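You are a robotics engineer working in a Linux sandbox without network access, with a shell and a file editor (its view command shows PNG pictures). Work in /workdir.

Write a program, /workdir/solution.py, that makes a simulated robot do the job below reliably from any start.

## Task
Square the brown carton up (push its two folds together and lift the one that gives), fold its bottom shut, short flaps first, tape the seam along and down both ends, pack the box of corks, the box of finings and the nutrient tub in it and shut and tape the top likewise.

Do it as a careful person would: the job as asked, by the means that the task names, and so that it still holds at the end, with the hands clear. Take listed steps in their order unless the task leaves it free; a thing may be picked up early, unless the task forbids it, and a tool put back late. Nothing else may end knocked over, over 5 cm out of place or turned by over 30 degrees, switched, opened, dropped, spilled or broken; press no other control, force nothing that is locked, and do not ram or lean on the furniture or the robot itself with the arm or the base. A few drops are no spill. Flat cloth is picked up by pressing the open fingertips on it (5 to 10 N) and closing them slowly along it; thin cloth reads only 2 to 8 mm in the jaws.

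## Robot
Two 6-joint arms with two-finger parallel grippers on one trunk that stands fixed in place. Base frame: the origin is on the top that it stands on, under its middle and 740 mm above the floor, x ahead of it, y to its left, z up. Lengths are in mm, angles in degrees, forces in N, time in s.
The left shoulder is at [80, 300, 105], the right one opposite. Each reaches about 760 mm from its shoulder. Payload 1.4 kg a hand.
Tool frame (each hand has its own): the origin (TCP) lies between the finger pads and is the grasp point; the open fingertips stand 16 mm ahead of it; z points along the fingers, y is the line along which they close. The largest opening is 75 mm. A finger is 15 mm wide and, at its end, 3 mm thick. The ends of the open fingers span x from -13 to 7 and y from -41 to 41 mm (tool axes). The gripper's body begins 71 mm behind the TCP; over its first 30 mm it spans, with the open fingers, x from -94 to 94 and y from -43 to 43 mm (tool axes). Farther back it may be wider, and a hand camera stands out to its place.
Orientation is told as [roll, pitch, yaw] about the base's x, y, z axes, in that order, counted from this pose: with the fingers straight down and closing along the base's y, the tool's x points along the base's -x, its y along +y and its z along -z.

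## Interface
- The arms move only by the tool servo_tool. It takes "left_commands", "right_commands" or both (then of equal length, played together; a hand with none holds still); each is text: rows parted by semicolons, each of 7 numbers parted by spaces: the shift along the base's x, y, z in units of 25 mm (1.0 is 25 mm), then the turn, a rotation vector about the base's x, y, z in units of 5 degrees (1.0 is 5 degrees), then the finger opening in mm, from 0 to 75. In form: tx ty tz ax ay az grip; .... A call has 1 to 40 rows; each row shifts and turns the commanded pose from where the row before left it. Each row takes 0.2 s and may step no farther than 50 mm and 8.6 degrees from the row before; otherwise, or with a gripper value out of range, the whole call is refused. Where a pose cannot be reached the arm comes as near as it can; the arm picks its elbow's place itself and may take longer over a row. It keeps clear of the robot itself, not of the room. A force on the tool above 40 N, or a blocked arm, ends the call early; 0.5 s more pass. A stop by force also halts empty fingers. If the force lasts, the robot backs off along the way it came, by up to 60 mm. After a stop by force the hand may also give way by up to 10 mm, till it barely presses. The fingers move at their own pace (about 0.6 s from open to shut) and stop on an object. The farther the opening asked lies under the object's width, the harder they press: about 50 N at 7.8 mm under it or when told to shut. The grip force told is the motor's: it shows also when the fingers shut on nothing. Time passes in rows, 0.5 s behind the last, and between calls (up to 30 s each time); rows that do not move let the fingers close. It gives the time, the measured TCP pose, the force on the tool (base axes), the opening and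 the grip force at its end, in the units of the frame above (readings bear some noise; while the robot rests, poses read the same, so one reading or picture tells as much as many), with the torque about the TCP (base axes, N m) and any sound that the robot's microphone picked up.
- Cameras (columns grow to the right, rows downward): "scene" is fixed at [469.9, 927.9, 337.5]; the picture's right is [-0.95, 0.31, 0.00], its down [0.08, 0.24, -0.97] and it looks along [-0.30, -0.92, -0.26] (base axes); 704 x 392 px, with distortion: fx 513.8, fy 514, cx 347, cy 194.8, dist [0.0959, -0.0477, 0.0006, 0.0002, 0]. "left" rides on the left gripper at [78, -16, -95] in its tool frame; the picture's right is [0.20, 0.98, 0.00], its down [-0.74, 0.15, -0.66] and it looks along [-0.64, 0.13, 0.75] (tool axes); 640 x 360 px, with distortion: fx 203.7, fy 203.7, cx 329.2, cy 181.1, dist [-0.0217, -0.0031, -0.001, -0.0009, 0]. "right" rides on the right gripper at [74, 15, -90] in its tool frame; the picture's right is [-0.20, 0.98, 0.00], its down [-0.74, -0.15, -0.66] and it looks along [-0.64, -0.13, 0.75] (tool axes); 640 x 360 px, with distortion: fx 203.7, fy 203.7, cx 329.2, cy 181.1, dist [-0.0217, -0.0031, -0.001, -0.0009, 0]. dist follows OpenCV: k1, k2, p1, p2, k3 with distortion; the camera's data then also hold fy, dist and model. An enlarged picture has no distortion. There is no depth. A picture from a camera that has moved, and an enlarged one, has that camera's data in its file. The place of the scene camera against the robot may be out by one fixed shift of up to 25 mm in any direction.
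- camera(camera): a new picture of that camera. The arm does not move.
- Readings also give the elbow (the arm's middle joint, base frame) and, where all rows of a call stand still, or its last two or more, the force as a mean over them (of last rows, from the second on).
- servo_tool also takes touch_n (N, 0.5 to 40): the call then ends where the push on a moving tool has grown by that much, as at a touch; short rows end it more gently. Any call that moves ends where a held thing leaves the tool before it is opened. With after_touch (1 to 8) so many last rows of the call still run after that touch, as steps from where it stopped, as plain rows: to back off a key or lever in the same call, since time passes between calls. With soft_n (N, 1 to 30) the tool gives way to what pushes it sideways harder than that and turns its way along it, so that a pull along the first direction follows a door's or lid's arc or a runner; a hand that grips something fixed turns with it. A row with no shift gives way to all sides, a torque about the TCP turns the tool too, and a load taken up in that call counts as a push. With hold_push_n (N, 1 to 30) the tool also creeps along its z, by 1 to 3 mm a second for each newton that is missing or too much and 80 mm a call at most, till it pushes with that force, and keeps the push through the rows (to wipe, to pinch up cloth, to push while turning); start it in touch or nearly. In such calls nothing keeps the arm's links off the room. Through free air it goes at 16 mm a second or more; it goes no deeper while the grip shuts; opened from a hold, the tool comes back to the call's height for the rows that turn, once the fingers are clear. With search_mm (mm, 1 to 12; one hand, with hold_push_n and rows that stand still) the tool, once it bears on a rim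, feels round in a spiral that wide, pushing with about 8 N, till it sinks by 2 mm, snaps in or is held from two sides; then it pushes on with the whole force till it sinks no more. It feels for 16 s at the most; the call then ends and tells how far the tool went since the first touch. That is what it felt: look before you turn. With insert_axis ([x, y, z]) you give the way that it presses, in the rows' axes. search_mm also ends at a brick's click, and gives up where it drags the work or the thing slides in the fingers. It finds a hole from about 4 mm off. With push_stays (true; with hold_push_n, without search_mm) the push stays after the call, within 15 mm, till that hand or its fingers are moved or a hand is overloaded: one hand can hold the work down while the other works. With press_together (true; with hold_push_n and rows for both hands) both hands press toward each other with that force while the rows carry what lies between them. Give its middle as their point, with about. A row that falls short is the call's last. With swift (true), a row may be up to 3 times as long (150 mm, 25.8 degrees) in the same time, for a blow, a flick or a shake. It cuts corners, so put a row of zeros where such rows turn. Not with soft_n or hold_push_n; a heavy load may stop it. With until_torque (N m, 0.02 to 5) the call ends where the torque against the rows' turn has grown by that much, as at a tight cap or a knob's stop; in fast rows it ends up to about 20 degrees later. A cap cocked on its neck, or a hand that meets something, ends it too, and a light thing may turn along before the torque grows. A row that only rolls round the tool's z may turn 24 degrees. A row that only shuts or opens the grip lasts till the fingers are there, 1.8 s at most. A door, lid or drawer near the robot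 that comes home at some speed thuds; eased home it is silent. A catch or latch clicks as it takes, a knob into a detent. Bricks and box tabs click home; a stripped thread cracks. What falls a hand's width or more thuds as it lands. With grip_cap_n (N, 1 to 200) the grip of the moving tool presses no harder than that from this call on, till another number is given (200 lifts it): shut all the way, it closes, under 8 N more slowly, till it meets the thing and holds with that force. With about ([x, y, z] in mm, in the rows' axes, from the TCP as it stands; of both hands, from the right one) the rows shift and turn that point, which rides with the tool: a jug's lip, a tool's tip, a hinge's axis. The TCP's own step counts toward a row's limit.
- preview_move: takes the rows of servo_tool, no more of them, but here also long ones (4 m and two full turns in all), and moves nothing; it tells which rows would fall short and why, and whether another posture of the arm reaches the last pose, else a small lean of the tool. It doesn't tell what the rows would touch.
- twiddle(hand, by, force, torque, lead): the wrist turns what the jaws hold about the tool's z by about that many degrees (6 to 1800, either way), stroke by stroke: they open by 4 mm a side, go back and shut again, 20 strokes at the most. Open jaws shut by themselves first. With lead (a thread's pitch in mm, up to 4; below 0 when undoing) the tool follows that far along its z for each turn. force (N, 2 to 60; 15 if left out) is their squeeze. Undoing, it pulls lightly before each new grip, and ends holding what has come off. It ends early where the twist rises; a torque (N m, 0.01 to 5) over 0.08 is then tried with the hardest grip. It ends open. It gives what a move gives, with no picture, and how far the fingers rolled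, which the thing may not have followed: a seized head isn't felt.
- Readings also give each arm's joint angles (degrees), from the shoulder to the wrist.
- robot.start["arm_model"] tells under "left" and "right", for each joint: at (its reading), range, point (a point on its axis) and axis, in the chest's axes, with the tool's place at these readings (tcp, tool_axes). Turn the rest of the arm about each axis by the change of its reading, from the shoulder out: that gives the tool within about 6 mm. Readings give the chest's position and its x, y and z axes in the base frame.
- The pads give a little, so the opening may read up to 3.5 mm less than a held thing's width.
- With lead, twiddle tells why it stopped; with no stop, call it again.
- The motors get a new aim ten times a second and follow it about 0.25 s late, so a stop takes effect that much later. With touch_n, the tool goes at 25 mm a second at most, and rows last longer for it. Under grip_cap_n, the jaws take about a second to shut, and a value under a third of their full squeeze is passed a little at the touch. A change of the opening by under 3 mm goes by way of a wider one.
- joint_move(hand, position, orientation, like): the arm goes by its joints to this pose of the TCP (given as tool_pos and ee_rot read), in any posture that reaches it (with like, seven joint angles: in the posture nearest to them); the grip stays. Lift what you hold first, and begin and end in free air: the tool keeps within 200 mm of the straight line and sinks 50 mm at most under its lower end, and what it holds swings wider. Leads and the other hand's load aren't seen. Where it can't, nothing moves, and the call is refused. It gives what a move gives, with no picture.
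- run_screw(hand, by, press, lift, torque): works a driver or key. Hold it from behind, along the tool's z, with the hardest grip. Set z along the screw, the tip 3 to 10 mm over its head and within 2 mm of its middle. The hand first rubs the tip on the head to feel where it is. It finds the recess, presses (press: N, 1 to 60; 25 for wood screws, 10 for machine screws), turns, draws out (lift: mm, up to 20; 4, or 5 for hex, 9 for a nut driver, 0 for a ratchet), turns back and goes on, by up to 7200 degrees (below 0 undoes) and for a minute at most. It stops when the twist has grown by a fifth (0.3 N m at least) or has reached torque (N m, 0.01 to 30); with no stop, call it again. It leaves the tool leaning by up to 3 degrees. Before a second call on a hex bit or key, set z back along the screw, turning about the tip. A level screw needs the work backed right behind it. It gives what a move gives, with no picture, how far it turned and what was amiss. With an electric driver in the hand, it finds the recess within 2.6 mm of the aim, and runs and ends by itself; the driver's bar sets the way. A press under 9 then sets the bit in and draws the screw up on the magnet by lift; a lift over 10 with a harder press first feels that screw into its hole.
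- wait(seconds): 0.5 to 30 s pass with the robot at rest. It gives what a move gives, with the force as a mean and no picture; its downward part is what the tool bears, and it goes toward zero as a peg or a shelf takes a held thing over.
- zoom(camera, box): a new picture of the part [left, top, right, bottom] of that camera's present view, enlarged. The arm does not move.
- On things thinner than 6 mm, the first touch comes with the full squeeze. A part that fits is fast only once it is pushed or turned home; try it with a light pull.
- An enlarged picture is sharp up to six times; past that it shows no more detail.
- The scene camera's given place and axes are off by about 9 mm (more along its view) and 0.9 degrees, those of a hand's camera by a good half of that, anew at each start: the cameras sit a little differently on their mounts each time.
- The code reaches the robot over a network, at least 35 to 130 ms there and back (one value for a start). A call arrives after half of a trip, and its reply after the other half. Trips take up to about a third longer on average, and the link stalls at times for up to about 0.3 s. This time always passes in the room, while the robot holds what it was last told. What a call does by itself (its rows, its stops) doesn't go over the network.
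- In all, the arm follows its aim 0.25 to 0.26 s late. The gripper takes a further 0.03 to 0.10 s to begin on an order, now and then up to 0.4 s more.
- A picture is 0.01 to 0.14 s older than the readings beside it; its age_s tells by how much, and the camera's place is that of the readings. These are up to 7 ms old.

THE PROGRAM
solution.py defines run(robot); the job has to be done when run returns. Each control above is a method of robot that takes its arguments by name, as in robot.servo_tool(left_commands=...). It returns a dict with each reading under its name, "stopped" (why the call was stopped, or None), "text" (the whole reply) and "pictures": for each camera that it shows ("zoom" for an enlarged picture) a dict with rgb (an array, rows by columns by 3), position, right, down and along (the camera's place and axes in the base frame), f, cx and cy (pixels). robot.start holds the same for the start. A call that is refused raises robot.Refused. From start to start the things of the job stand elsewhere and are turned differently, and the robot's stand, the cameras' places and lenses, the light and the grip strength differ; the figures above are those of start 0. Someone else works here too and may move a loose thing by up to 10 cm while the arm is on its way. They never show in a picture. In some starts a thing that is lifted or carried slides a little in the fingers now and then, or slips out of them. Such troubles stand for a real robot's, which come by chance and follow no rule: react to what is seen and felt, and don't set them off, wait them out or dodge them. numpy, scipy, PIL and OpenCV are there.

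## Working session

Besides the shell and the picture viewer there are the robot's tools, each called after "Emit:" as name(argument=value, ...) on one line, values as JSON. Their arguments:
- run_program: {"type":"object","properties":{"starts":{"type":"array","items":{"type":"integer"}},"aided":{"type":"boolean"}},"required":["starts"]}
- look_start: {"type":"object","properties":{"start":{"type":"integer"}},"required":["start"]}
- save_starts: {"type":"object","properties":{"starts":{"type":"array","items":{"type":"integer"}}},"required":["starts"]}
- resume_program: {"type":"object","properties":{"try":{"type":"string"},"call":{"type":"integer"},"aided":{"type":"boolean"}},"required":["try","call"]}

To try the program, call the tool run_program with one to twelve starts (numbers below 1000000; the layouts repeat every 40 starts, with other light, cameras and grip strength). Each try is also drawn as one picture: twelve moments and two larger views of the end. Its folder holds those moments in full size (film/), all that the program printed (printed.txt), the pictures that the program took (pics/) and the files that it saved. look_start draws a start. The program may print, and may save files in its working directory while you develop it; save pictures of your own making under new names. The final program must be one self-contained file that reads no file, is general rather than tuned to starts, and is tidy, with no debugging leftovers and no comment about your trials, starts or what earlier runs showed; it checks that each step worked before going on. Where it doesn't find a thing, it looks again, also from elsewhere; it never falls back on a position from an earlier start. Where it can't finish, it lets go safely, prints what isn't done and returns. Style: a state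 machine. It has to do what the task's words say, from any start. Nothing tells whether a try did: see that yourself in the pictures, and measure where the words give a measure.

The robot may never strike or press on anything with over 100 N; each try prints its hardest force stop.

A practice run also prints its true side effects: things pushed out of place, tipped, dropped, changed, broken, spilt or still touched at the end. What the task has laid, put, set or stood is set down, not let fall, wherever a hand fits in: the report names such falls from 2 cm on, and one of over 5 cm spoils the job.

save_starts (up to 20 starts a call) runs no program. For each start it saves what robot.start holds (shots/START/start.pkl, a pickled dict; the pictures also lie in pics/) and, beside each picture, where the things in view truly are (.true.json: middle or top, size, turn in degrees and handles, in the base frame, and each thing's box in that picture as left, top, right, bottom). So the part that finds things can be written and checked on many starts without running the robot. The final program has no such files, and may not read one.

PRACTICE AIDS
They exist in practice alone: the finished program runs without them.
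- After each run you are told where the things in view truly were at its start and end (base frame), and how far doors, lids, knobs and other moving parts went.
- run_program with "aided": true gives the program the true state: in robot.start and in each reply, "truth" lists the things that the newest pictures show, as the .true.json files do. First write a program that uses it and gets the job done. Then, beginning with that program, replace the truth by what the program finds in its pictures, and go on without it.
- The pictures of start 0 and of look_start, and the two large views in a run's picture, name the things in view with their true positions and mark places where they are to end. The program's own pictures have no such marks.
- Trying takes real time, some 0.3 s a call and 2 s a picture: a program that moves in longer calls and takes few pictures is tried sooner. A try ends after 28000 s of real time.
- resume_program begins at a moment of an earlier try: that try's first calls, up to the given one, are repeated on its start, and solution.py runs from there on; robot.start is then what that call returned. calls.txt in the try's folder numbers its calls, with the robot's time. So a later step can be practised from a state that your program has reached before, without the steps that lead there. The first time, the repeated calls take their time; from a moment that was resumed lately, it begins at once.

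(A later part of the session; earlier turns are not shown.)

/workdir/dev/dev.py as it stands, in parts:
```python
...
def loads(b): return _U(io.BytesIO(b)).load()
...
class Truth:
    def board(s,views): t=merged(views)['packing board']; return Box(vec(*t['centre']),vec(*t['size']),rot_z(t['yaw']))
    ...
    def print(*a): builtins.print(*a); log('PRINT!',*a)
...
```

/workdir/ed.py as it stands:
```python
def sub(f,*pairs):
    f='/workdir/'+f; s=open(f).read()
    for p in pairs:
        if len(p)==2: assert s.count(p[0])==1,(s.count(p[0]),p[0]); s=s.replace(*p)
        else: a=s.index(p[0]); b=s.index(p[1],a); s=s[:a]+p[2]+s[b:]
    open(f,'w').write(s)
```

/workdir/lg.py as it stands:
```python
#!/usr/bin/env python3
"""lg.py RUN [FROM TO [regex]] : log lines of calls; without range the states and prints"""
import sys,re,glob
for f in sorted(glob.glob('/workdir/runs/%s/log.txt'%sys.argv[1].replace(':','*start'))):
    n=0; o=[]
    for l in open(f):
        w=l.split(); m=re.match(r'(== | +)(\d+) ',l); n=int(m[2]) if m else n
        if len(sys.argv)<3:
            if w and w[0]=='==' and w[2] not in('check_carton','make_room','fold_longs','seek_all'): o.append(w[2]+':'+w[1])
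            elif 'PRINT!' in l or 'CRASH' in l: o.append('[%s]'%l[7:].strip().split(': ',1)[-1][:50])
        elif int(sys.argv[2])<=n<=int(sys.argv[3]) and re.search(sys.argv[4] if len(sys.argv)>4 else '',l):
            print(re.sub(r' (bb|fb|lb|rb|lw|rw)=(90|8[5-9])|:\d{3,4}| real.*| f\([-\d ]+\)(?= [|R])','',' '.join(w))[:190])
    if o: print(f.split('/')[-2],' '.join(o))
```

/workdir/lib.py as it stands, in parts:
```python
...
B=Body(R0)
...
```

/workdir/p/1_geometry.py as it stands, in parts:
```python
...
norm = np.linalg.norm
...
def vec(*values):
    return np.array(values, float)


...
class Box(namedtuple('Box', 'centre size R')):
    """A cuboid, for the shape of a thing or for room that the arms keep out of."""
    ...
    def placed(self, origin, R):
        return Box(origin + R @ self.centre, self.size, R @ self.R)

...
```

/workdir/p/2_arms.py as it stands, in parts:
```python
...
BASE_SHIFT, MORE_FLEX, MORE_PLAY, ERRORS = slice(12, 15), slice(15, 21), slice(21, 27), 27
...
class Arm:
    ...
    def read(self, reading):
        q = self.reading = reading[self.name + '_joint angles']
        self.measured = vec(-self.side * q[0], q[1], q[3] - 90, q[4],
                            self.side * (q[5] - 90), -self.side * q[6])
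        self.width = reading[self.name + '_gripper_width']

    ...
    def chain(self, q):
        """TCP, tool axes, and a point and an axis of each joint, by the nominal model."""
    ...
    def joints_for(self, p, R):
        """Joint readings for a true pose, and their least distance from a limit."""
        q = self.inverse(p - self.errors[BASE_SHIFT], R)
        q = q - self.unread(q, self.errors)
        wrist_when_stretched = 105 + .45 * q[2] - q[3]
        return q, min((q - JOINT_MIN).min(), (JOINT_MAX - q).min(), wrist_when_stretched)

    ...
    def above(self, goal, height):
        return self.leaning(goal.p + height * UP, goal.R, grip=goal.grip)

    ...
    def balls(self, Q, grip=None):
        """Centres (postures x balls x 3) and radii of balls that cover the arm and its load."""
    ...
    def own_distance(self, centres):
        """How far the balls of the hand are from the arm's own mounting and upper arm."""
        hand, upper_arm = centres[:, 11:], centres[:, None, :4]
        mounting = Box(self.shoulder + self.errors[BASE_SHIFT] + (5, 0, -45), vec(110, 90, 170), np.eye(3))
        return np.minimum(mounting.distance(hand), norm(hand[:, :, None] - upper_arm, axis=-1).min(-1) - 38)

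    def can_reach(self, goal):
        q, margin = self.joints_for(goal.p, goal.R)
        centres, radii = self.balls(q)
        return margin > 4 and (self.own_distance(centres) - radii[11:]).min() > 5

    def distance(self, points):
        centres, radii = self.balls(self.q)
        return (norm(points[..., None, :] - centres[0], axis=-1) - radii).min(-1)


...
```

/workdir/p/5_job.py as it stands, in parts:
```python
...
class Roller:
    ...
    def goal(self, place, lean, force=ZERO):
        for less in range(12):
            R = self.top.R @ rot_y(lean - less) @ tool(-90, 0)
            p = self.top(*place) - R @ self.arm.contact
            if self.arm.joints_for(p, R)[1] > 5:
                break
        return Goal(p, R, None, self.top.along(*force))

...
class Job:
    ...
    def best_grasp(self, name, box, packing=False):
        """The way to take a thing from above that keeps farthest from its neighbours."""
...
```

```bash
cd /workdir && grep -c "meet the robot" runs/*/log.txt | grep -v ":0"; echo; grep -h "meet\|out of reach" runs/0[67]*/log.txt | sed 's/row [0-9]*//g; s/short by.*//' | sort | uniq -c | sort -rn | head; ls runs | grep -E "start(26|66|1026|1066|2026|3026|2006|1035|3035|2035|1069|1029|3029)$"; grep -h "OWN" runs/0[67]*/log.txt | grep -o "OWN!. *[-0-9]*" | sort | uniq -c
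```

```text
runs/017_start11/log.txt:2
runs/052_start7/log.txt:1
runs/057_start214/log.txt:1
runs/060_start1005/log.txt:4
runs/062_start2008/log.txt:6
runs/066_start3029/log.txt:1
runs/071_start4026/log.txt:17

     28    >> right hand out of reach, approached as far as the arm can:  (: the arm would meet the robot's body; 
     10 PRINT! make_room: a move ended early (out of reach)
     10    >> left hand out of reach, approached as far as the arm can:  (: the arm would meet the other arm; 
      4 PRINT! pack: a move ended early (out of reach)
      3 PRINT! tape_seam: a move ended early (out of reach)
      2    >> right hand out of reach, approached as far as the arm can:  (: joint 4 at its end (1 is at the shoulder); 
      1 PRINT! tape_far_end: a move ended early (out of reach)
      1 PRINT! recover: a move ended early (out of reach)
      1 PRINT! make_room: the box of finings is out of reach
      1    >> left hand out of reach, approached as far as the arm can:  (: the arm is stretched; 
062_start2026
066_start3029
070_start3029
      2 OWN!l -1
      2 OWN!l 0
     11 OWN!l 10
      6 OWN!l 11
      8 OWN!l 12
     13 OWN!l 13
      5 OWN!l 14
      7 OWN!l 15
     10 OWN!l 16
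     17 OWN!l 17
     23 OWN!l 18
     14 OWN!l 19
      7 OWN!l 2
     17 OWN!l 20
     24 OWN!l 21
     17 OWN!l 22
     19 OWN!l 23
     13 OWN!l 24
      1 OWN!l 3
      1 OWN!l 4
      5 OWN!l 5
      1 OWN!l 6
      3 OWN!l 7
      5 OWN!l 8
      2 OWN!l 9
      1 OWN!r -13
      1 OWN!r -27
      2 OWN!r -6
      2 OWN!r -7
      2 OWN!r 1
     61 OWN!r 10
     88 OWN!r 11
     77 OWN!r 12
     57 OWN!r 13
     75 OWN!r 14
     72 OWN!r 15
     63 OWN!r 16
     44 OWN!r 17
     43 OWN!r 18
     40 OWN!r 19
     10 OWN!r 2
     69 OWN!r 20
     51 OWN!r 21
     63 OWN!r 22
     55 OWN!r 23
     40 OWN!r 24
     16 OWN!r 3
     15 OWN!r 4
     17 OWN!r 5
     25 OWN!r 6
     15 OWN!r 7
     22 OWN!r 8
     31 OWN!r 9
```

```bash
cd /workdir && ./lg.py 071:4026 200 460 'reach_for|>>|find_item' | cut -c1-230 | head -50; cat lib.py | head -60
```

```text
# find_item nutrient tub (327 -322 32) y0 t0 s0.67 0s
>> right hand out of reach, approached as far as the arm can: row 22 (row 22: the arm would meet the robot's body; short by 3.0 mm and 2.0 degrees)
209 reach_for R(110 -99 89) e(14 -2 1) r(0 5 -9) w75.0 | lw=2 C(348 120 14) y-2 OWN!r 8
>> right hand out of reach, approached as far as the arm can: row 1 (row 1: the arm would meet the robot's body; short by 10.0 mm and 0.0 degrees)
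212 reach_for R(111 -99 88) e(14 -5 39) r(0 4 -9) w75.0 | lw=2 C(348 120 14) y-2 OWN!r 9
>> right hand out of reach, approached as far as the arm can: row 1 (row 1: the arm would meet the robot's body; short by 4.0 mm and 1.0 degrees)
>> right hand out of reach, approached as far as the arm can: row 1 (row 1: the arm would meet the robot's body; short by 4.0 mm and 2.0 degrees)
>> right hand out of reach, approached as far as the arm can: row 1 (row 1: the arm would meet the robot's body; short by 4.0 mm and 2.0 degrees)
>> right hand out of reach, approached as far as the arm can: row 1 (row 1: the arm would meet the robot's body; short by 4.0 mm and 2.0 degrees)
>> right hand out of reach, approached as far as the arm can: row 1 (row 1: the arm would meet the robot's body; short by 7.0 mm and 0.0 degrees)
219 reach_for R(111 -99 88) e(14 -5 71) r(0 4 -9) w75.0 | lw=2 C(348 120 14) y-2 OWN!r 11
>> right hand out of reach, approached as far as the arm can: row 3 (row 3: joint 4 at its end (1 is at the shoulder); short by 18.0 mm and 5.0 degrees)
# find_item box of corks (236 -320 24) y1 t0 s0.64 0s
# find_item box of finings (94 -114 19) y82 t89 s0.69 0s
# find_item nutrient tub (326 -322 31) y0 t0 s0.70 0s
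>> right hand out of reach, approached as far as the arm can: row 25 (row 25: the arm would meet the robot's body; short by 4.0 mm and 2.0 degrees)
274 reach_for R(105 -95 92) e(9 1 4) r(0 2 -5) w75.0 | lw=2 C(348 120 14) y-2 OWN!r 8
>> right hand out of reach, approached as far as the arm can: row 1 (row 1: the arm would meet the robot's body; short by 10.0 mm and 0.0 degrees)
277 reach_for R(106 -96 92) e(9 -1 41) r(0 2 -5) w75.0 | lw=2 C(348 120 14) y-2 OWN!r 9
>> right hand out of reach, approached as far as the arm can: row 1 (row 1: the arm would meet the robot's body; short by 5.0 mm and 2.0 degrees)
# find_item box of corks (236 -320 25) y0 t0 s0.69 0s
# find_item box of finings (93 -114 20) y82 t89 s0.64 0s
# find_item nutrient tub (326 -322 31) y0 t0 s0.70 0s
334 reach_for R(93 -109 88) e(-1 0 0) r(0 0 0) w75.0 | lw=2 C(348 120 14) y-2 OWN!r 11
>> right hand out of reach, approached as far as the arm can: row 3 (row 3: the arm would meet the robot's body; short by 11.0 mm and 0.0 degrees)
339 reach_for R(93 -106 73) e(-1 0 0) r(0 0 0) w75.0 | lw=2 C(348 120 14) y-2 OWN!r 7
# find_item box of corks (236 -321 24) y1 t1 s0.67 0s
# find_item box of finings (94 -113 19) y82 t88 s0.64 0s
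# find_item nutrient tub (326 -322 32) y0 t0 s0.66 0s
394 reach_for R(94 -108 87) e(0 0 0) r(0 0 0) w75.0 | lw=2 C(348 120 14) y-2 OWN!r 9
>> right hand out of reach, approached as far as the arm can: row 2 (row 2: the arm would meet the robot's body; short by 8.0 mm and 0.0 degrees)
397 reach_for R(94 -107 76) e(-1 0 27) r(0 0 0) w75.0 | lw=2 C(348 120 14) y-2 OWN!r 6
>> right hand out of reach, approached as far as the arm can: row 1 (row 1: the arm would meet the robot's body; short by 7.0 mm and 2.0 degrees)
# find_item box of corks (236 -321 24) y0 t0 s0.67 0s
# find_item box of finings (93 -115 18) y82 t89 s0.67 0s
# find_item nutrient tub (326 -322 32) y0 t0 s0.66 0s
>> right hand out of reach, approached as far as the arm can: row 1 (row 1: the arm would meet the robot's body; short by 6.0 mm and 5.0 degrees)
456 reach_for R(109 -99 88) e(0 0 0) r(0 0 0) w75.0 | lw=2 C(348 120 14) y-2 OWN!r 8
import pickle,time,glob,sys,os
exec(compile(''.join(open(f).read() for f in sorted(glob.glob('/workdir/p/*.py'))),'all','exec')); TRUTH=[]; exec(open('/workdir/dev/dev.py').read())
class R0: start=pickle.load(open('/workdir/shots/11/start.pkl','rb'))
B=Body(R0)
def load(run):
    d=loads(open('/workdir/runs/%s/data.pkl'%run,'rb').read()); A={a.name:a for a in d['arms']}
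    for v in d['views']: v.rgb=cv2.imdecode(v.rgb,1); v.place(A[v.hand])
    return d
def show(ims,cols=2,scale=1,out='/workdir/pics/a.png'):
    ims=[cv2.resize(np.clip(i if i.ndim==3 else np.dstack([i]*3),0,255).astype(np.uint8),None,fx=scale,fy=scale,interpolation=cv2.INTER_AREA if scale<1 else cv2.INTER_CUBIC) for i in ims]
    h=max(i.shape[0] for i in ims); w=max(i.shape[1] for i in ims); W=np.zeros((h*-(-len(ims)//cols),w*cols,3),np.uint8)
    for k,i in enumerate(ims): W[k//cols*h:,k%cols*w:][:i.shape[0],:i.shape[1]]=i
    cv2.imwrite(out,W[...,::-1])
def rect(v,o,ex,ey,w,h,s=2):
    a,b=np.meshgrid(np.arange(-w/2,w/2,1/s),np.arange(-h/2,h/2,1/s)); P=o+a[...,None]*ex+b[...,None]*ey
    uv=v.project(P).astype(np.float32); return cv2.remap(v.rgb,uv[...,0],uv[...,1],cv2.INTER_CUBIC)
def groups(d):
    G=[]
    for v in d['views']:
        if G and G[-1][-1].state==v.state and v.n-G[-1][-1].n<=(7 if v.state[:5] in ("check","surve") else 3): G[-1].append(v)
        else: G.append([v])
    return G
def true_frame(vs,yaw=10):
    p,R,a,c=truth_pose(merged(vs)); return Frame((*c[:2],189 if c[2]>100 else 114.8),yaw+wrap(bearing(R[:,1])-yaw,180))
log=lambda *a:0
def runs(*pat): return sorted(os.path.basename(os.path.dirname(f)) for p in pat for f in glob.glob('/workdir/runs/%s*/data.pkl'%p))
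def crop(v,c,size=70,px=100,im=None):
    d=unit(c-v.eye); ex=unit(np.cross(d,UP)); w=copy.copy(v); w.rgb=v.rgb if im is None else im
    return rect(w,c,ex,np.cross(d,ex),2*size,2*size,px/2/size)[:px,:px]
def seen(v,c,m=12):
    u,w=v.project(c).astype(int); return m<u<640-m and m<w<360-m and v.clear[w,u] and (c-v.eye)@v.R[:,2]>0
def draw(shape,views):
    o=[]
    for v in views:
        im=v.rgb.copy()
        for _,sn in shape.seen_in([v]):
            for u in v.project(shape.points[sn]): cv2.circle(im,tuple(int(round(x)) for x in u),1,(0,255,255),-1)
        o.append(im)
    return o
```

```bash
cd /workdir && ./lg.py 062:2026 | cut -c1-300; ./lg.py 062:2026 0 220 'push_clear|reach_for|find_item box of f|>>' | cut -c1-150 | tail -12; sed -n 1,200p dev/dev.py | grep -n "OWN\|pkl\|calls\|CALLS\|def " | cut -c1-220
```

```text
062_start2026 survey:0 drag:149 drag:170 square_up:190 stand_up:219 fold_bottom_shorts:241 slide_carton:260 fold_bottom_longs:281 hold_shut:290 check_shut:293 take_gun:299 tape_near_end:311 [the roller of the tape gun does not follow the car] recover:322 check_tape:401 [The bottom lacks tape at 17 s
# find_item box of finings (96 -56 18) y81 t89 s0.62 1s
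100 reach_for R(178 -181 111) e(-1 0 0) r(0 0 0) w74.9 | lw=2 C(348 120 14) y-2
103 reach_for R(176 -181 73) e(-1 0 0) r(0 0 0) w70.0 | lw=2 C(348 120 14) y-2
106 reach_for R(178 -179 41) e(-1 1 1) r(0 0 0) w70.0 | lw=2 C(348 120 14) y-2 OWN!r 13
113 reach_for R(322 -70 123) e(-1 -1 0) r(-1 0 0) w74.9 | lw=2 C(348 120 14) y-2
116 reach_for R(324 -68 84) e(0 0 -1) r(0 0 0) w71.8 | lw=2 C(348 120 14) y-2
119 reach_for R(323 -68 53) e(0 0 0) r(-1 0 0) w71.8 | lw=2 C(348 120 14) y-2
126 reach_for R(92 -66 84) e(0 1 -1) r(0 0 0) w74.9 | lw=2 C(348 120 14) y-2
129 reach_for R(90 -66 48) e(-1 -1 1) r(0 0 0) w74.9 | lw=2 C(348 120 14) y-2
132 reach_for R(89 -66 15) e(-2 -1 0) r(0 0 0) w74.9 | lw=2 C(348 120 14) y-2
7:def log(*a):
12:    def persistent_id(s,o):
16:    def persistent_load(s,k): return None if k=='robot' else globals().get(k,D)
17:def dumps(o): f=io.BytesIO(); _P(f).dump(o); return f.getvalue()
18:def loads(b): return _U(io.BytesIO(b)).load()
19:def truths(r): return {t['name'].replace('brown carton ',''):t for t in r.get('truth') or []}
20:def key(r): return vec(*(r['left_tool_pos'] if 'left_tool_pos' in r else list(r['pictures'].values())[0]['position']))
22:def call(s,control,**k):
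31:def angles(T):
41:def play(s,paths,hold=0,**k):
57:        if g<25: w+=' OWN!%s %d'%(a.name[0],g)
67:def keep():
71:def vinit(v,*a):
75:def _spy(name,fmt):
77:    def g(*a,**k):
81:def sure(m,l,n): D.score=m.score; return _sure(m,l,n)
83:def _fc(r,views,**k):
90:def shot(job):
98:def flush():
100:    open('data.pkl','wb').write(dumps(dict(views=V,states=D.states,track=D.track,arms=D.job.body.arms,looks=D.looks)))
102:def enter(s,state):
109:def truth_pose(T):
121:def merged(views):
126:    def board(s,views): t=merged(views)['packing board']; return Box(vec(*t['centre']),vec(*t['size']),rot_z(t['yaw']))
127:    def item(s,name,views,guess=None):
131:    def gun(s,views,guess=None): t=merged(views).get('red tape gun') or D.T['red tape gun']; return Frame(t['centre'],t['yaw'])
132:    def lying(s,views,guess=None,opening=0): p,R,a,c=truth_pose(merged(views)); return Frame((*p[:2],12),bearing(R[:,0])),a
133:    def erect(s,views,guess,shut=False):
139:def run(robot):
142:    def print(*a): builtins.print(*a); log('PRINT!',*a)
145:        def gap(r):
```

```bash
cd /workdir && ls runs/071_start4026; sed -n 138,142p runs/071_start4026/calls.txt | cut -c1-400
```

```text
calls.txt
data.pkl
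film
film.png
log.txt
pics
printed.txt
solution.py
z0149.jpg
z0157.jpg
z0220.jpg
z0281.jpg
z0340.jpg
z0401.jpg
z0457.jpg
138 225.2 s servo_tool
139 226.2 s wait
140 226.3 s camera
141 227.1 s servo_tool
142 227.9 s servo_tool
```

```bash
cd /workdir && sed -n 41,74p dev/dev.py | cut -c1-260; cat > own1.py <<'E'
exec(open('lib.py').read())
for run in ['071_start4026','062_start2008','066_start3029','060_start1005']:
    try: d=loads(open('runs/%s/data.pkl'%run,'rb').read())
    except Exception as e: print(run,e); continue
    print(run, len(d['track']), [type(x) for x in d['track'][0]] if isinstance(d['track'],list) else type(d['track']))
E
OMP_NUM_THREADS=1 python3 own1.py; df -h /workdir | tail -1
```

```text
def play(s,paths,hold=0,**k):
    f=sys._getframe(1)
    while f.f_code.co_name in ('go','go_both','go_one','move','face','to','ease','approach_carton','pinch_flap'): f=f.f_back
    tag='%s:%d'%(f.f_code.co_name,f.f_lineno)
    n=max(map(len,paths.values()))
    (X,r1),(Z,r2)=[a.balls(np.array([paths[a][min(i,len(paths[a])-1)][0] for i in range(n)]) if a in paths else a.q) for a in s.arms]
    d=(norm(X[:,:,None]-Z[:,None],axis=-1)-r1[:,None]-r2).min(); w=' NEAR!%d'%d if d<5 else ''
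    for a,path in paths.items():
        Q=np.array([x[0] for x in path]); M=np.minimum(Q-JOINT_MIN,JOINT_MAX-Q)
        if M.min()<2: w+=' IK!%s j%d %d'%(a.name[0],M.min(0).argmin()+1,M.min())
        B,r=a.balls(Q); z=(B[...,2]-r)[:,r>15].min()
        if z<4 and not a.held: w+=' LOW!%s%d'%(a.name[0],z)
        for name,box in list(s.obstacles.items())+list(enumerate(FURNITURE))[2:]:
            g=(box.distance(B)-r).min()
            if name not in('carton','destination') and g<3 and f.f_code.co_name not in ('pick','reach_for','fetch_gun','settle','set_aside','lay_gun'): w+=' HIT!%s %s %d'%(a.name[0],name,g)
        g=(Box(a.shoulder+a.errors[BASE_SHIFT]+(5,0,-45),vec(110,90,170),np.eye(3)).distance(B)-r)[:,11:].min()
        if g<25: w+=' OWN!%s %d'%(a.name[0],g)
    try: _play(s,paths,hold,**k)
    finally:
        o=[]
        for a in s.arms:
            if a in paths:
                p,R=a.pose(); x=p+R@a.contact
                o.append('%s(%s) e(%s) r(%s) w%.1f'%(a.name[0].upper(),I(x),I(x-a.p-a.R@a.contact),I(turn_of(R@a.R.T)),a.width)+(' F(%s) f(%s)'%(I(a.force),I(D.r[a.name+'_wrist_force'])) if norm(a.force) else ''))
            if a in paths: D.track.append((tag,a.name,a.q,a.measured,a.drift,a.force,a.mass,a.inverse(*a.aim),a.weight_torque(a.q),paths[a][-1][0]-paths[a][max(-2,-len(paths[a]))][0],hold))
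        log(' ',D.n,tag,*o,'|',angles(D.last),' '.join(l[7:] for l in D.r.get('text','').split('\n') if l.startswith('heard')),w); keep()
def keep():
  if not D.job.survey_views: D.states[D.n]=dumps((D.job,D.state,{k:v for k,v in D.T.items() if k in ITEMS or k in ('red tape gun','packing board')},D.scene,{'key':D.key,**{k:v for k,v in D.r.items() if k not in ('pictures','truth','key','text','arm_model')}}))
Body.play=play
_vinit=View.__init__
def vinit(v,*a):
    _vinit(v,*a); v.truth=D.last; v.n=D.n; v.state=D.state
    w=View.__new__(View); w.__dict__={k:x for k,x in v.__dict__.items() if k!='clear'}; w.rgb=cv2.imencode('.png',v.rgb)[1]; D.views.append(w); v.twin=w
View.__init__=vinit
071_start4026 183 [<class 'str'>, <class 'str'>, <class 'numpy.ndarray'>, <class 'numpy.ndarray'>, <class 'numpy.ndarray'>, <class 'numpy.ndarray'>, <class 'int'>, <class 'numpy.ndarray'>, <class 'numpy.ndarray'>, <class 'numpy.ndarray'>, <class 'int'>]
062_start2008 197 [<class 'str'>, <class 'str'>, <class 'numpy.ndarray'>, <class 'numpy.ndarray'>, <class 'numpy.ndarray'>, <class 'numpy.ndarray'>, <class 'int'>, <class 'numpy.ndarray'>, <class 'numpy.ndarray'>, <class 'numpy.ndarray'>, <class 'int'>]
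066_start3029 717 [<class 'str'>, <class 'str'>, <class 'numpy.ndarray'>, <class 'numpy.ndarray'>, <class 'numpy.ndarray'>, <class 'numpy.ndarray'>, <class 'int'>, <class 'numpy.ndarray'>, <class 'numpy.ndarray'>, <class 'numpy.ndarray'>, <class 'int'>]
060_start1005 414 [<class 'str'>, <class 'str'>, <class 'numpy.ndarray'>, <class 'numpy.ndarray'>, <class 'numpy.ndarray'>, <class 'numpy.ndarray'>, <class 'int'>, <class 'numpy.ndarray'>, <class 'numpy.ndarray'>, <class 'numpy.ndarray'>, <class 'int'>]
/dev/vda        252G   11G   71G  14% /
```

```bash
cd /workdir && cat > own1.py <<'E'
exec(open('lib.py').read())
a=B.right
def rel(q):
    X,r=a.balls(q,75); X=X[0]; 
    m=Box(a.shoulder+(5,0,-45),vec(110,90,170),np.eye(3)).distance(X[11:])-r[11:]
    u=(norm(X[11:,None]-X[None,:4],axis=-1)-38).min(1)-r[11:]
    pole=np.hypot(X[:,0],X[:,1])-r
    k=m.argmin()+11
    return 'mount %d ball %d at %s r%d | upper %d ball %d | pole %d ball %d z%d'%(m.min(),k,(X[k]-a.shoulder*(1,1,0)).round(),r[k],u.min(),u.argmin()+11,pole.min(),pole.argmin(),X[pole.argmin(),2]),m.min()
for run in ['071_start4026','062_start2008','066_start3029','060_start1005','062_start2026']:
    d=loads(open('runs/%s/data.pkl'%run,'rb').read()); print(run,d['arms'][1].errors[BASE_SHIFT].round()); last=None
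    for t in d['track']:
        if t[1]=='right' and not t[5].any():
            e=norm(a.chain(t[2])[0]-a.chain(t[3])[0]); s,m=rel(t[3])
            if (e>12 or m<9) and (last is None or norm(last-t[3])>3): print(' ',t[0][:10],'e%d'%e,t[3].round(),s); last=t[3]
E
OMP_NUM_THREADS=1 python3 own1.py
```

```text
071_start4026 [-1. -2. -0.]
  reach_for: e2 [ 76. -37.  48.  48.   5.  -3.] mount 4 ball 38 at [  3.  69. 145.] r19 | upper 66 ball 38 | pole 64 ball 24 z193
  free_hand: e73 [ 74. -33.  29.  65.   5.  -1.] mount 61 ball 38 at [ -1.  69. 222.] r19 | upper 52 ball 38 | pole 69 ball 24 z265
  reach_for: e13 [ 71. -38.  49.  47.   5.  -0.] mount 7 ball 38 at [  3.  71. 141.] r19 | upper 71 ball 38 | pole 77 ball 24 z194
  free_hand: e75 [ 65. -34.  30.  62.   6.   4.] mount 60 ball 38 at [  2.  79. 217.] r19 | upper 62 ball 38 | pole 99 ball 24 z270
  free_hand: e92 [ -9. -10. -18.  86.   4.   7.] mount 199 ball 38 at [127.  18. 353.] r19 | upper 94 ball 38 | pole 259 ball 3 z364
  reach_for: e9 [ 74. -38.  49.  47.   5.  -3.] mount 7 ball 38 at [  7.  71. 142.] r19 | upper 71 ball 38 | pole 69 ball 24 z197
  reach_for: e0 [ 79. -30.  46.  51.   2.  -5.] mount 4 ball 38 at [  7.  68. 147.] r19 | upper 59 ball 38 | pole 56 ball 24 z170
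  reach_for: e0 [ 78. -32.  44.  54.   3.  -6.] mount 6 ball 38 at [  8.  65. 160.] r19 | upper 53 ball 38 | pole 60 ball 24 z186
  reach_for: e27 [ 78. -32.  46.  52.   3.  -6.] mount 2 ball 38 at [  8.  66. 148.] r19 | upper 58 ball 38 | pole 59 ball 24 z174
  reach_for: e0 [ 73. -37.  49.  47.   4.  -1.] mount 7 ball 38 at [  4.  72. 142.] r19 | upper 70 ball 38 | pole 73 ball 24 z192
062_start2008 [13.  4.  2.]
066_start3029 [2. 0. 4.]
  set_aside: e12 [21.  7. 27. 56.  0. 20.] mount 88 ball 38 at [137. 119. 143.] r19 | upper 109 ball 38 | pole 248 ball 38 z142
  reach_for: e13 [23.  4. 24. 62.  0. 23.] mount 91 ball 38 at [128. 127. 175.] r19 | upper 104 ball 38 | pole 236 ball 38 z175
  set_aside: e12 [21.  7. 27. 56.  0. 20.] mount 88 ball 38 at [138. 118. 145.] r19 | upper 108 ball 38 | pole 250 ball 38 z144
  reach_for: e12 [23.  4. 24. 63. -1. 23.] mount 89 ball 38 at [127. 125. 173.] r19 | upper 102 ball 38 | pole 237 ball 38 z173
  set_aside: e12 [21.  7. 28. 55.  0. 20.] mount 86 ball 38 at [136. 118. 142.] r19 | upper 108 ball 38 | pole 248 ball 38 z142
  reach_for: e14 [24.  3. 25. 62.  0. 23.] mount 87 ball 38 at [123. 126. 173.] r19 | upper 101 ball 38 | pole 233 ball 38 z173
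  set_aside: e15 [21.  4. 11. 76.  0. 20.] mount 116 ball 38 at [138. 118. 229.] r19 | upper 99 ball 38 | pole 249 ball 38 z228
  set_aside: e14 [21.  8. 26. 56.  0. 20.] mount 89 ball 38 at [139. 120. 144.] r19 | upper 109 ball 38 | pole 249 ball 38 z144
  reach_for: e12 [21.  4. 14. 72.  0. 20.] mount 107 ball 38 at [137. 119. 214.] r19 | upper 99 ball 38 | pole 249 ball 38 z213
  reach_for: e12 [24.  3. 24. 62.  0. 23.] mount 88 ball 38 at [124. 127. 175.] r19 | upper 102 ball 38 | pole 233 ball 38 z174
  set_aside: e14 [21.  4. 12. 75.  0. 20.] mount 115 ball 38 at [136. 118. 228.] r19 | upper 98 ball 38 | pole 248 ball 38 z228
  set_aside: e14 [21.  8. 27. 56.  0. 20.] mount 89 ball 38 at [138. 120. 143.] r19 | upper 109 ball 38 | pole 249 ball 38 z143
  set_aside: e12 [21.  4. 15. 70.  0. 20.] mount 107 ball 38 at [138. 119. 211.] r19 | upper 100 ball 38 | pole 248 ball 38 z210
  reach_for: e15 [24.  3. 24. 63.  0. 24.] mount 92 ball 38 at [123. 131. 175.] r19 | upper 104 ball 38 | pole 230 ball 38 z174
  set_aside: e13 [21.  4. 11. 75.  0. 21.] mount 117 ball 38 at [139. 120. 227.] r19 | upper 101 ball 38 | pole 249 ball 38 z226
  set_aside: e13 [21.  8. 27. 55.  0. 21.] mount 91 ball 38 at [140. 121. 142.] r19 | upper 112 ball 38 | pole 249 ball 38 z141
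  set_aside: e12 [21.  4. 14. 70.  0. 21.] mount 109 ball 38 at [140. 121. 211.] r19 | upper 102 ball 38 | pole 249 ball 38 z210
  reach_for: e14 [24.  4. 24. 62.  0. 24.] mount 93 ball 38 at [125. 132. 175.] r19 | upper 105 ball 38 | pole 231 ball 38 z174
  set_aside: e15 [21.  7. 27. 56.  0. 21.] mount 88 ball 38 at [137. 120. 143.] r19 | upper 109 ball 38 | pole 247 ball 38 z143
  reach_for: e13 [21.  4. 14. 72.  0. 21.] mount 108 ball 38 at [137. 120. 213.] r19 | upper 99 ball 38 | pole 248 ball 38 z213
  reach_for: e15 [24.  3. 25. 62.  0. 24.] mount 88 ball 38 at [122. 128. 174.] r19 | upper 102 ball 38 | pole 230 ball 38 z173
  set_aside: e15 [22.  7. 28. 55.  0. 21.] mount 87 ball 38 at [136. 120. 141.] r19 | upper 109 ball 38 | pole 246 ball 38 z141
  set_aside: e13 [22.  3. 15. 70.  0. 21.] mount 106 ball 38 at [136. 121. 210.] r19 | upper 101 ball 38 | pole 246 ball 38 z209
  reach_for: e15 [24.  3. 25. 62.  0. 24.] mount 89 ball 38 at [122. 129. 173.] r19 | upper 103 ball 38 | pole 231 ball 38 z173
  set_aside: e13 [22.  4. 11. 75.  0. 21.] mount 116 ball 38 at [136. 120. 229.] r19 | upper 100 ball 38 | pole 246 ball 38 z228
  set_aside: e17 [22.  6. 28. 56.  0. 21.] mount 84 ball 38 at [133. 119. 144.] r19 | upper 107 ball 38 | pole 245 ball 38 z143
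  set_aside: e12 [22.  3. 15. 71.  0. 21.] mount 107 ball 38 at [136. 120. 212.] r19 | upper 100 ball 38 | pole 247 ball 38 z211
  reach_for: e18 [25.  2. 26. 62.  0. 24.] mount 86 ball 38 at [116. 130. 172.] r19 | upper 101 ball 38 | pole 225 ball 38 z172
  set_aside: e14 [22.  3. 12. 74.  0. 21.] mount 115 ball 38 at [135. 121. 227.] r19 | upper 100 ball 38 | pole 245 ball 38 z227
  set_aside: e17 [22.  7. 28. 55.  0. 21.] mount 87 ball 38 at [134. 121. 142.] r19 | upper 109 ball 38 | pole 244 ball 38 z142
  set_aside: e13 [22.  3. 16. 70.  0. 21.] mount 106 ball 38 at [136. 122. 209.] r19 | upper 101 ball 38 | pole 246 ball 38 z208
  reach_for: e17 [25.  2. 26. 62.  0. 24.] mount 87 ball 38 at [118. 130. 173.] r19 | upper 102 ball 38 | pole 226 ball 38 z173
  set_aside: e15 [22.  3. 12. 75.  0. 21.] mount 116 ball 38 at [134. 122. 229.] r19 | upper 101 ball 38 | pole 244 ball 38 z228
  set_aside: e17 [22.  7. 28. 56.  0. 21.] mount 88 ball 38 at [134. 123. 142.] r19 | upper 110 ball 38 | pole 243 ball 38 z142
  set_aside: e14 [22.  3. 15. 70.  0. 21.] mount 107 ball 38 at [136. 123. 211.] r19 | upper 101 ball 38 | pole 245 ball 38 z210
  reach_for: e17 [25.  2. 25. 62.  0. 25.] mount 90 ball 38 at [119. 133. 173.] r19 | upper 104 ball 38 | pole 225 ball 38 z173
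  set_aside: e15 [22.  3. 12. 74.  0. 22.] mount 116 ball 38 at [135. 124. 226.] r19 | upper 102 ball 38 | pole 243 ball 38 z226
  set_aside: e18 [22.  7. 28. 55.  0. 22.] mount 87 ball 38 at [133. 123. 142.] r19 | upper 109 ball 38 | pole 243 ball 38 z141
  set_aside: e15 [22.  3. 16. 70.  0. 22.] mount 106 ball 38 at [134. 123. 210.] r19 | upper 101 ball 38 | pole 243 ball 38 z209
  reach_for: e17 [25.  2. 25. 63.  0. 25.] mount 90 ball 38 at [118. 132. 175.] r19 | upper 103 ball 38 | pole 225 ball 38 z175
  set_aside: e15 [22.  3. 12. 74.  0. 22.] mount 118 ball 38 at [137. 125. 226.] r19 | upper 104 ball 38 | pole 244 ball 38 z226
  set_aside: e19 [22.  7. 28. 55.  0. 22.] mount 87 ball 38 at [132. 124. 142.] r19 | upper 110 ball 38 | pole 241 ball 38 z141
  set_aside: e16 [22.  3. 16. 70.  0. 22.] mount 106 ball 38 at [134. 124. 208.] r19 | upper 101 ball 38 | pole 243 ball 38 z208
  reach_for: e18 [25.  2. 25. 62.  0. 25.] mount 91 ball 38 at [118. 135. 174.] r19 | upper 104 ball 38 | pole 223 ball 38 z174
  set_aside: e19 [22.  3. 12. 75.  0. 22.] mount 116 ball 38 at [132. 124. 228.] r19 | upper 100 ball 38 | pole 241 ball 38 z227
  set_aside: e19 [22.  7. 28. 55.  0. 22.] mount 88 ball 38 at [133. 124. 142.] r19 | upper 110 ball 38 | pole 242 ball 38 z142
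  set_aside: e16 [22.  3. 15. 71.  0. 22.] mount 108 ball 38 at [135. 124. 212.] r19 | upper 102 ball 38 | pole 243 ball 38 z212
  reach_for: e20 [26.  2. 25. 62.  0. 26.] mount 92 ball 38 at [117. 137. 173.] r19 | upper 106 ball 38 | pole 221 ball 38 z172
  set_aside: e15 [22.  3. 12. 74.  0. 22.] mount 117 ball 38 at [135. 126. 225.] r19 | upper 103 ball 38 | pole 242 ball 38 z225
  set_aside: e20 [22.  6. 29. 55.  0. 22.] mount 87 ball 38 at [130. 124. 141.] r19 | upper 110 ball 38 | pole 239 ball 38 z141
  set_aside: e16 [22.  3. 16. 70.  0. 22.] mount 107 ball 38 at [134. 125. 209.] r19 | upper 102 ball 38 | pole 242 ball 38 z208
  reach_for: e19 [26.  2. 26. 62.  0. 26.] mount 90 ball 38 at [115. 135. 173.] r19 | upper 104 ball 38 | pole 221 ball 38 z173
  set_aside: e15 [22.  3. 12. 74.  0. 22.] mount 117 ball 38 at [135. 125. 225.] r19 | upper 103 ball 38 | pole 243 ball 38 z225
  set_aside: e19 [22.  6. 28. 55.  0. 22.] mount 87 ball 38 at [131. 124. 141.] r19 | upper 110 ball 38 | pole 240 ball 38 z140
  set_aside: e17 [22.  3. 16. 70.  0. 22.] mount 105 ball 38 at [132. 124. 209.] r19 | upper 101 ball 38 | pole 241 ball 38 z208
  reach_for: e21 [26.  2. 26. 62.  0. 26.] mount 91 ball 38 at [114. 137. 174.] r19 | upper 105 ball 38 | pole 219 ball 38 z174
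  set_aside: e18 [23.  3. 13. 74.  0. 22.] mount 115 ball 38 at [132. 125. 225.] r19 | upper 101 ball 38 | pole 240 ball 38 z225
  set_aside: e19 [22.  6. 28. 55.  0. 22.] mount 87 ball 38 at [132. 124. 141.] r19 | upper 110 ball 38 | pole 241 ball 38 z141
  set_aside: e17 [22.  3. 16. 70.  0. 22.] mount 106 ball 38 at [133. 124. 209.] r19 | upper 101 ball 38 | pole 242 ball 38 z209
  reach_for: e20 [26.  2. 26. 62.  0. 26.] mount 89 ball 38 at [114. 135. 173.] r19 | upper 104 ball 38 | pole 220 ball 38 z172
  set_aside: e18 [23.  3. 13. 74.  0. 22.] mount 115 ball 38 at [132. 126. 224.] r19 | upper 102 ball 38 | pole 240 ball 38 z224
  set_aside: e21 [23.  6. 28. 56.  0. 22.] mount 87 ball 38 at [130. 125. 145.] r19 | upper 109 ball 38 | pole 239 ball 38 z144
  set_aside: e18 [23.  3. 17. 70.  0. 22.] mount 105 ball 38 at [131. 125. 208.] r19 | upper 101 ball 38 | pole 240 ball 38 z207
  reach_for: e21 [26.  1. 26. 62.  0. 26.] mount 90 ball 38 at [112. 136. 174.] r19 | upper 104 ball 38 | pole 218 ball 38 z173
  set_aside: e16 [23.  3. 13. 73.  0. 22.] mount 115 ball 38 at [133. 126. 224.] r19 | upper 103 ball 38 | pole 240 ball 38 z223
  set_aside: e21 [23.  6. 29. 55.  0. 22.] mount 86 ball 38 at [129. 125. 140.] r19 | upper 110 ball 38 | pole 238 ball 38 z140
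  set_aside: e18 [23.  2. 17. 70.  0. 22.] mount 104 ball 38 at [130. 125. 207.] r19 | upper 101 ball 38 | pole 239 ball 38 z207
  reach_for: e20 [26.  2. 26. 62.  0. 27.] mount 91 ball 38 at [113. 138. 174.] r19 | upper 106 ball 38 | pole 217 ball 38 z173
  set_aside: e16 [23.  3. 13. 74. -0. 23.] mount 115 ball 38 at [132. 127. 224.] r19 | upper 103 ball 38 | pole 239 ball 38 z223
  set_aside: e22 [23.  5. 30. 55. -0. 23.] mount 83 ball 38 at [125. 125. 140.] r19 | upper 109 ball 38 | pole 235 ball 38 z140
  set_aside: e19 [23.  1. 18. 70. -0. 23.] mount 101 ball 38 at [126. 125. 207.] r19 | upper 99 ball 38 | pole 236 ball 38 z207
  reach_for: e20 [26.  1. 26. 62.  0. 26.] mount 90 ball 38 at [112. 137. 173.] r19 | upper 105 ball 38 | pole 217 ball 38 z173
  settle:415 e12 [24.  3. 25. 64.  0. 24.] mount 87 ball 38 at [119. 128. 176.] r19 | upper 100 ball 38 | pole 229 ball 38 z175
  set_aside: e18 [23.  3. 13. 74.  0. 22.] mount 115 ball 38 at [131. 127. 225.] r19 | upper 102 ball 38 | pole 238 ball 38 z225
  set_aside: e23 [23.  5. 30. 55.  0. 23.] mount 83 ball 38 at [124. 125. 142.] r19 | upper 108 ball 38 | pole 235 ball 38 z141
  set_aside: e19 [23.  2. 17. 70.  0. 22.] mount 103 ball 38 at [127. 125. 210.] r19 | upper 100 ball 38 | pole 236 ball 38 z209
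  reach_for: e20 [26.  2. 25. 62.  0. 25.] mount 93 ball 38 at [119. 136. 175.] r19 | upper 106 ball 38 | pole 223 ball 38 z174
  set_aside: e24 [22.  3. 12. 75. -0. 22.] mount 117 ball 38 at [132. 125. 228.] r19 | upper 101 ball 38 | pole 241 ball 38 z228
  set_aside: e23 [23.  7. 27. 56. -0. 22.] mount 90 ball 38 at [134. 126. 145.] r19 | upper 111 ball 38 | pole 241 ball 38 z144
  set_aside: e19 [22.  4. 14. 71. -0. 22.] mount 112 ball 38 at [138. 127. 213.] r19 | upper 104 ball 38 | pole 243 ball 38 z212
  reach_for: e21 [27.  1. 26. 62. -0. 27.] mount 91 ball 38 at [111. 139. 174.] r19 | upper 105 ball 38 | pole 215 ball 38 z173
  set_aside: e19 [23.  2. 13. 74.  0. 23.] mount 115 ball 38 at [130. 128. 224.] r19 | upper 102 ball 38 | pole 237 ball 38 z224
  set_aside: e23 [23.  5. 30. 55.  0. 23.] mount 84 ball 38 at [125. 126. 141.] r19 | upper 110 ball 38 | pole 234 ball 38 z140
  set_aside: e19 [23.  2. 17. 70. -0. 23.] mount 104 ball 38 at [127. 127. 210.] r19 | upper 101 ball 38 | pole 236 ball 38 z209
  reach_for: e23 [27.  0. 27. 62.  0. 27.] mount 89 ball 38 at [107. 138. 173.] r19 | upper 104 ball 38 | pole 213 ball 38 z173
  settle:415 e12 [24.  2. 25. 64.  0. 25.] mount 88 ball 38 at [117. 130. 176.] r19 | upper 100 ball 38 | pole 226 ball 38 z176
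  set_aside: e19 [24.  2. 14. 73.  0. 23.] mount 113 ball 38 at [128. 128. 223.] r19 | upper 102 ball 38 | pole 235 ball 38 z223
  set_aside: e22 [23.  6. 30. 55.  0. 23.] mount 84 ball 38 at [125. 126. 140.] r19 | upper 110 ball 38 | pole 234 ball 38 z139
  set_aside: e20 [23.  1. 18. 70. -0. 23.] mount 102 ball 38 at [125. 126. 208.] r19 | upper 99 ball 38 | pole 234 ball 38 z207
060_start1005 [-6.  2.  1.]
  set_aside: e3 [-7. -8. 41. 59.  1. -6.] mount 4 ball 38 at [ 82.  -5. 154.] r19 | upper 41 ball 38 | pole 262 ball 3 z366
  fold_botto e22 [ 29.   9.  -2.  65.  23. -46.] mount 189 ball 38 at [255.  82. 208.] r19 | upper 174 ball 38 | pole 254 ball 3 z365
  pack:1924 e40 [ 46.  42. -39.  78.   0.  32.] mount 291 ball 38 at [193. 320. 197.] r19 | upper 155 ball 38 | pole 213 ball 2 z260
  set_aside: e4 [-7. -9. 41. 60. -0. -6.] mount 4 ball 38 at [ 80.  -7. 157.] r19 | upper 39 ball 38 | pole 261 ball 3 z365
  pick:1412 e0 [ -8. -14.  42.  64.   1.  -6.] mount 5 ball 38 at [ 63.  -7. 170.] r19 | upper 24 ball 38 | pole 255 ball 3 z360
  pick:1404 e37 [ 38.  -5.  16.  67.  25. 103.] mount 143 ball 35 at [164. 160. 196.] r20 | upper 162 ball 35 | pole 194 ball 30 z202
  pick:1412 e0 [ -8. -14.  42.  64.  -0.  -8.] mount 6 ball 38 at [ 62. -11. 170.] r19 | upper 24 ball 38 | pole 255 ball 3 z360
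062_start2026 [-1. -2. -0.]
  fold_botto e23 [ 30.   9.  -2.  65.  23. -50.] mount 198 ball 38 at [264.  84. 208.] r19 | upper 181 ball 38 | pole 253 ball 3 z365
  free_hand: e14 [ 41.  13.  -5.  35.  34. -27.] mount 267 ball 38 at [270. 233. 198.] r19 | upper 227 ball 11 | pole 229 ball 4 z416
  inspect:12 e55 [  6.  50. -28.  73.  83. 109.] mount 324 ball 35 at [390. 142. 142.] r20 | upper 185 ball 34 | pole 294 ball 0 z175
  fold_botto e25 [ 24.  50. -66.  80.  55. -68.] mount 373 ball 22 at [379. 253. 246.] r20 | upper 183 ball 22 | pole 263 ball 0 z175
```

```bash
cd /workdir && python3 - <<'E'
from ed import sub
sub('p/2_arms.py',("""        q, margin = self.joints_for(goal.p, goal.R)
        centres, radii = self.balls(q)
        return margin > 4 and (self.own_distance(centres) - radii[11:]).min() > 5
""","""        \"\"\"Whether the hand can be lowered to a goal without coming too near its own arm.\"\"\"
        if self.joints_for(goal.p, goal.R)[1] < 4:
            return False
        way = goal, self.above(goal, 35), self.above(goal, 75)
        centres, radii = self.balls([self.joints_for(stop.p, stop.R)[0] for stop in way])
        return (self.own_distance(centres) - radii[11:]).min() > 11
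"""))
E
cat > own2.py <<'E'
exec(open('lib.py').read())
d=loads(open('runs/071_start4026/data.pkl','rb').read())
job=loads(d['states'][125])[0]; name='box of finings'; box=job.items[name]; print(box.centre.round(),box.size, job.board.centre.round())
t=time.time()
for dx in (-8,0,8,20):
  print(dx,end=': ')
  for dy in (120,90,60,30,0,-15,-30,-45,-60,-75):
    g=job.best_grasp(name,box.placed(vec(dx,dy,0),np.eye(3)))
    print('%d:%.0f'%(dy,g.merit)+('/%d'%np.degrees(np.arcsin(-g.goal.R[2,2])) if g.goal else ''),end=' ')
  print()
print(time.time()-t)
E
OMP_NUM_THREADS=1 python3 own2.py
```

```text
[ 96. -56.  17.] [75. 36. 55.] [334. 196.   6.]
-8: 120:18/88 90:4/88 60:-6/77 30:-8/79 0:-6/54 -15:2/54 -30:6/54 -45:10/56 -60:6/64 -75:8/88 
0: 120:18/88 90:8/88 60:0/79 30:0/79 0:1/79 -15:6/54 -30:9/56 -45:12/56 -60:10/74 -75:12/88 
8: 120:18/88 90:13/88 60:8/79 30:8/79 0:9/79 -15:12/79 -30:12/79 -45:13/66 -60:13/88 -75:16/88 
20: 120:18/88 90:18/88 60:16/88 30:16/88 0:16/88 -15:18/88 -30:18/88 -45:18/88 -60:17/88 -75:17/88 
3.6555402278900146
```

```bash
cd /workdir && python3 - <<'E'
from ed import sub
sub('p/2_arms.py',("""        hand, upper_arm = centres[:, 11:], centres[:, None, :4]
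        mounting = Box(self.shoulder + self.errors[BASE_SHIFT] + (5, 0, -45), vec(110, 90, 170), np.eye(3))
        return np.minimum(mounting.distance(hand), norm(hand[:, :, None] - upper_arm, axis=-1).min(-1) - 38)
""","""        hand, upper_arm = centres[:, 11:], centres[:, None, :4]
        mounting = Box(self.shoulder + self.errors[BASE_SHIFT] + (5, 0, -45), vec(110, 90, 170), np.eye(3))
        shoulder_joint = 3.2 * centres[:, :1] - 2.2 * centres[:, 1:2]
        return np.min([mounting.distance(hand), norm(hand - shoulder_joint, axis=-1) - 47,
                       norm(hand[:, :, None] - upper_arm, axis=-1).min(-1) - 38], 0)
"""))
E
OMP_NUM_THREADS=1 python3 own2.py; grep -n "can_reach" p/*.py; ./lg.py 071:4025 | fold -w 200
```

```text
[ 96. -56.  17.] [75. 36. 55.] [334. 196.   6.]
-8: 120:18/88 90:4/88 60:-6/77 30:-8/79 0:-6/54 -15:-1/54 -30:1/64 -45:1/74 -60:2/79 -75:2/79 
0: 120:18/88 90:8/88 60:0/79 30:0/79 0:1/79 -15:6/64 -30:8/64 -45:9/74 -60:10/79 -75:10/79 
8: 120:18/88 90:13/88 60:8/79 30:8/79 0:9/79 -15:12/79 -30:12/79 -45:12/79 -60:13/88 -75:13/88 
20: 120:18/88 90:18/88 60:16/88 30:16/88 0:16/88 -15:18/88 -30:18/88 -45:18/88 -60:17/88 -75:17/88 
3.6182429790496826
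p/2_arms.py:215:    def can_reach(self, goal):
p/5_job.py:322:            if arm.can_reach(goal):
071_start4025 survey:0 drag:152 square_up:172 stand_up:203 fold_bottom_shorts:226 slide_carton:246 fold_bottom_longs:268 hold_shut:277 check_shut:280 take_gun:287 tape_near_end:299 tape_seam:317 tape_
far_end:335 return_gun:350 check_tape:362 turn_over:374 pack:395 [a move ended early (stopped in row 15 (right hand)] recover:409 pack:537 pack:560 pack:583 [the nutrient tub is not in the carton] rec
over:608 [the nutrient tub is not to be seen] recover:687 [the nutrient tub is not to be seen] recover:767 [the nutrient tub is not to be seen] recover:847 [the nutrient tub is not to be seen] recover
:927 [the nutrient tub is not to be seen] recover:1007 [STOPPED at recover]
```

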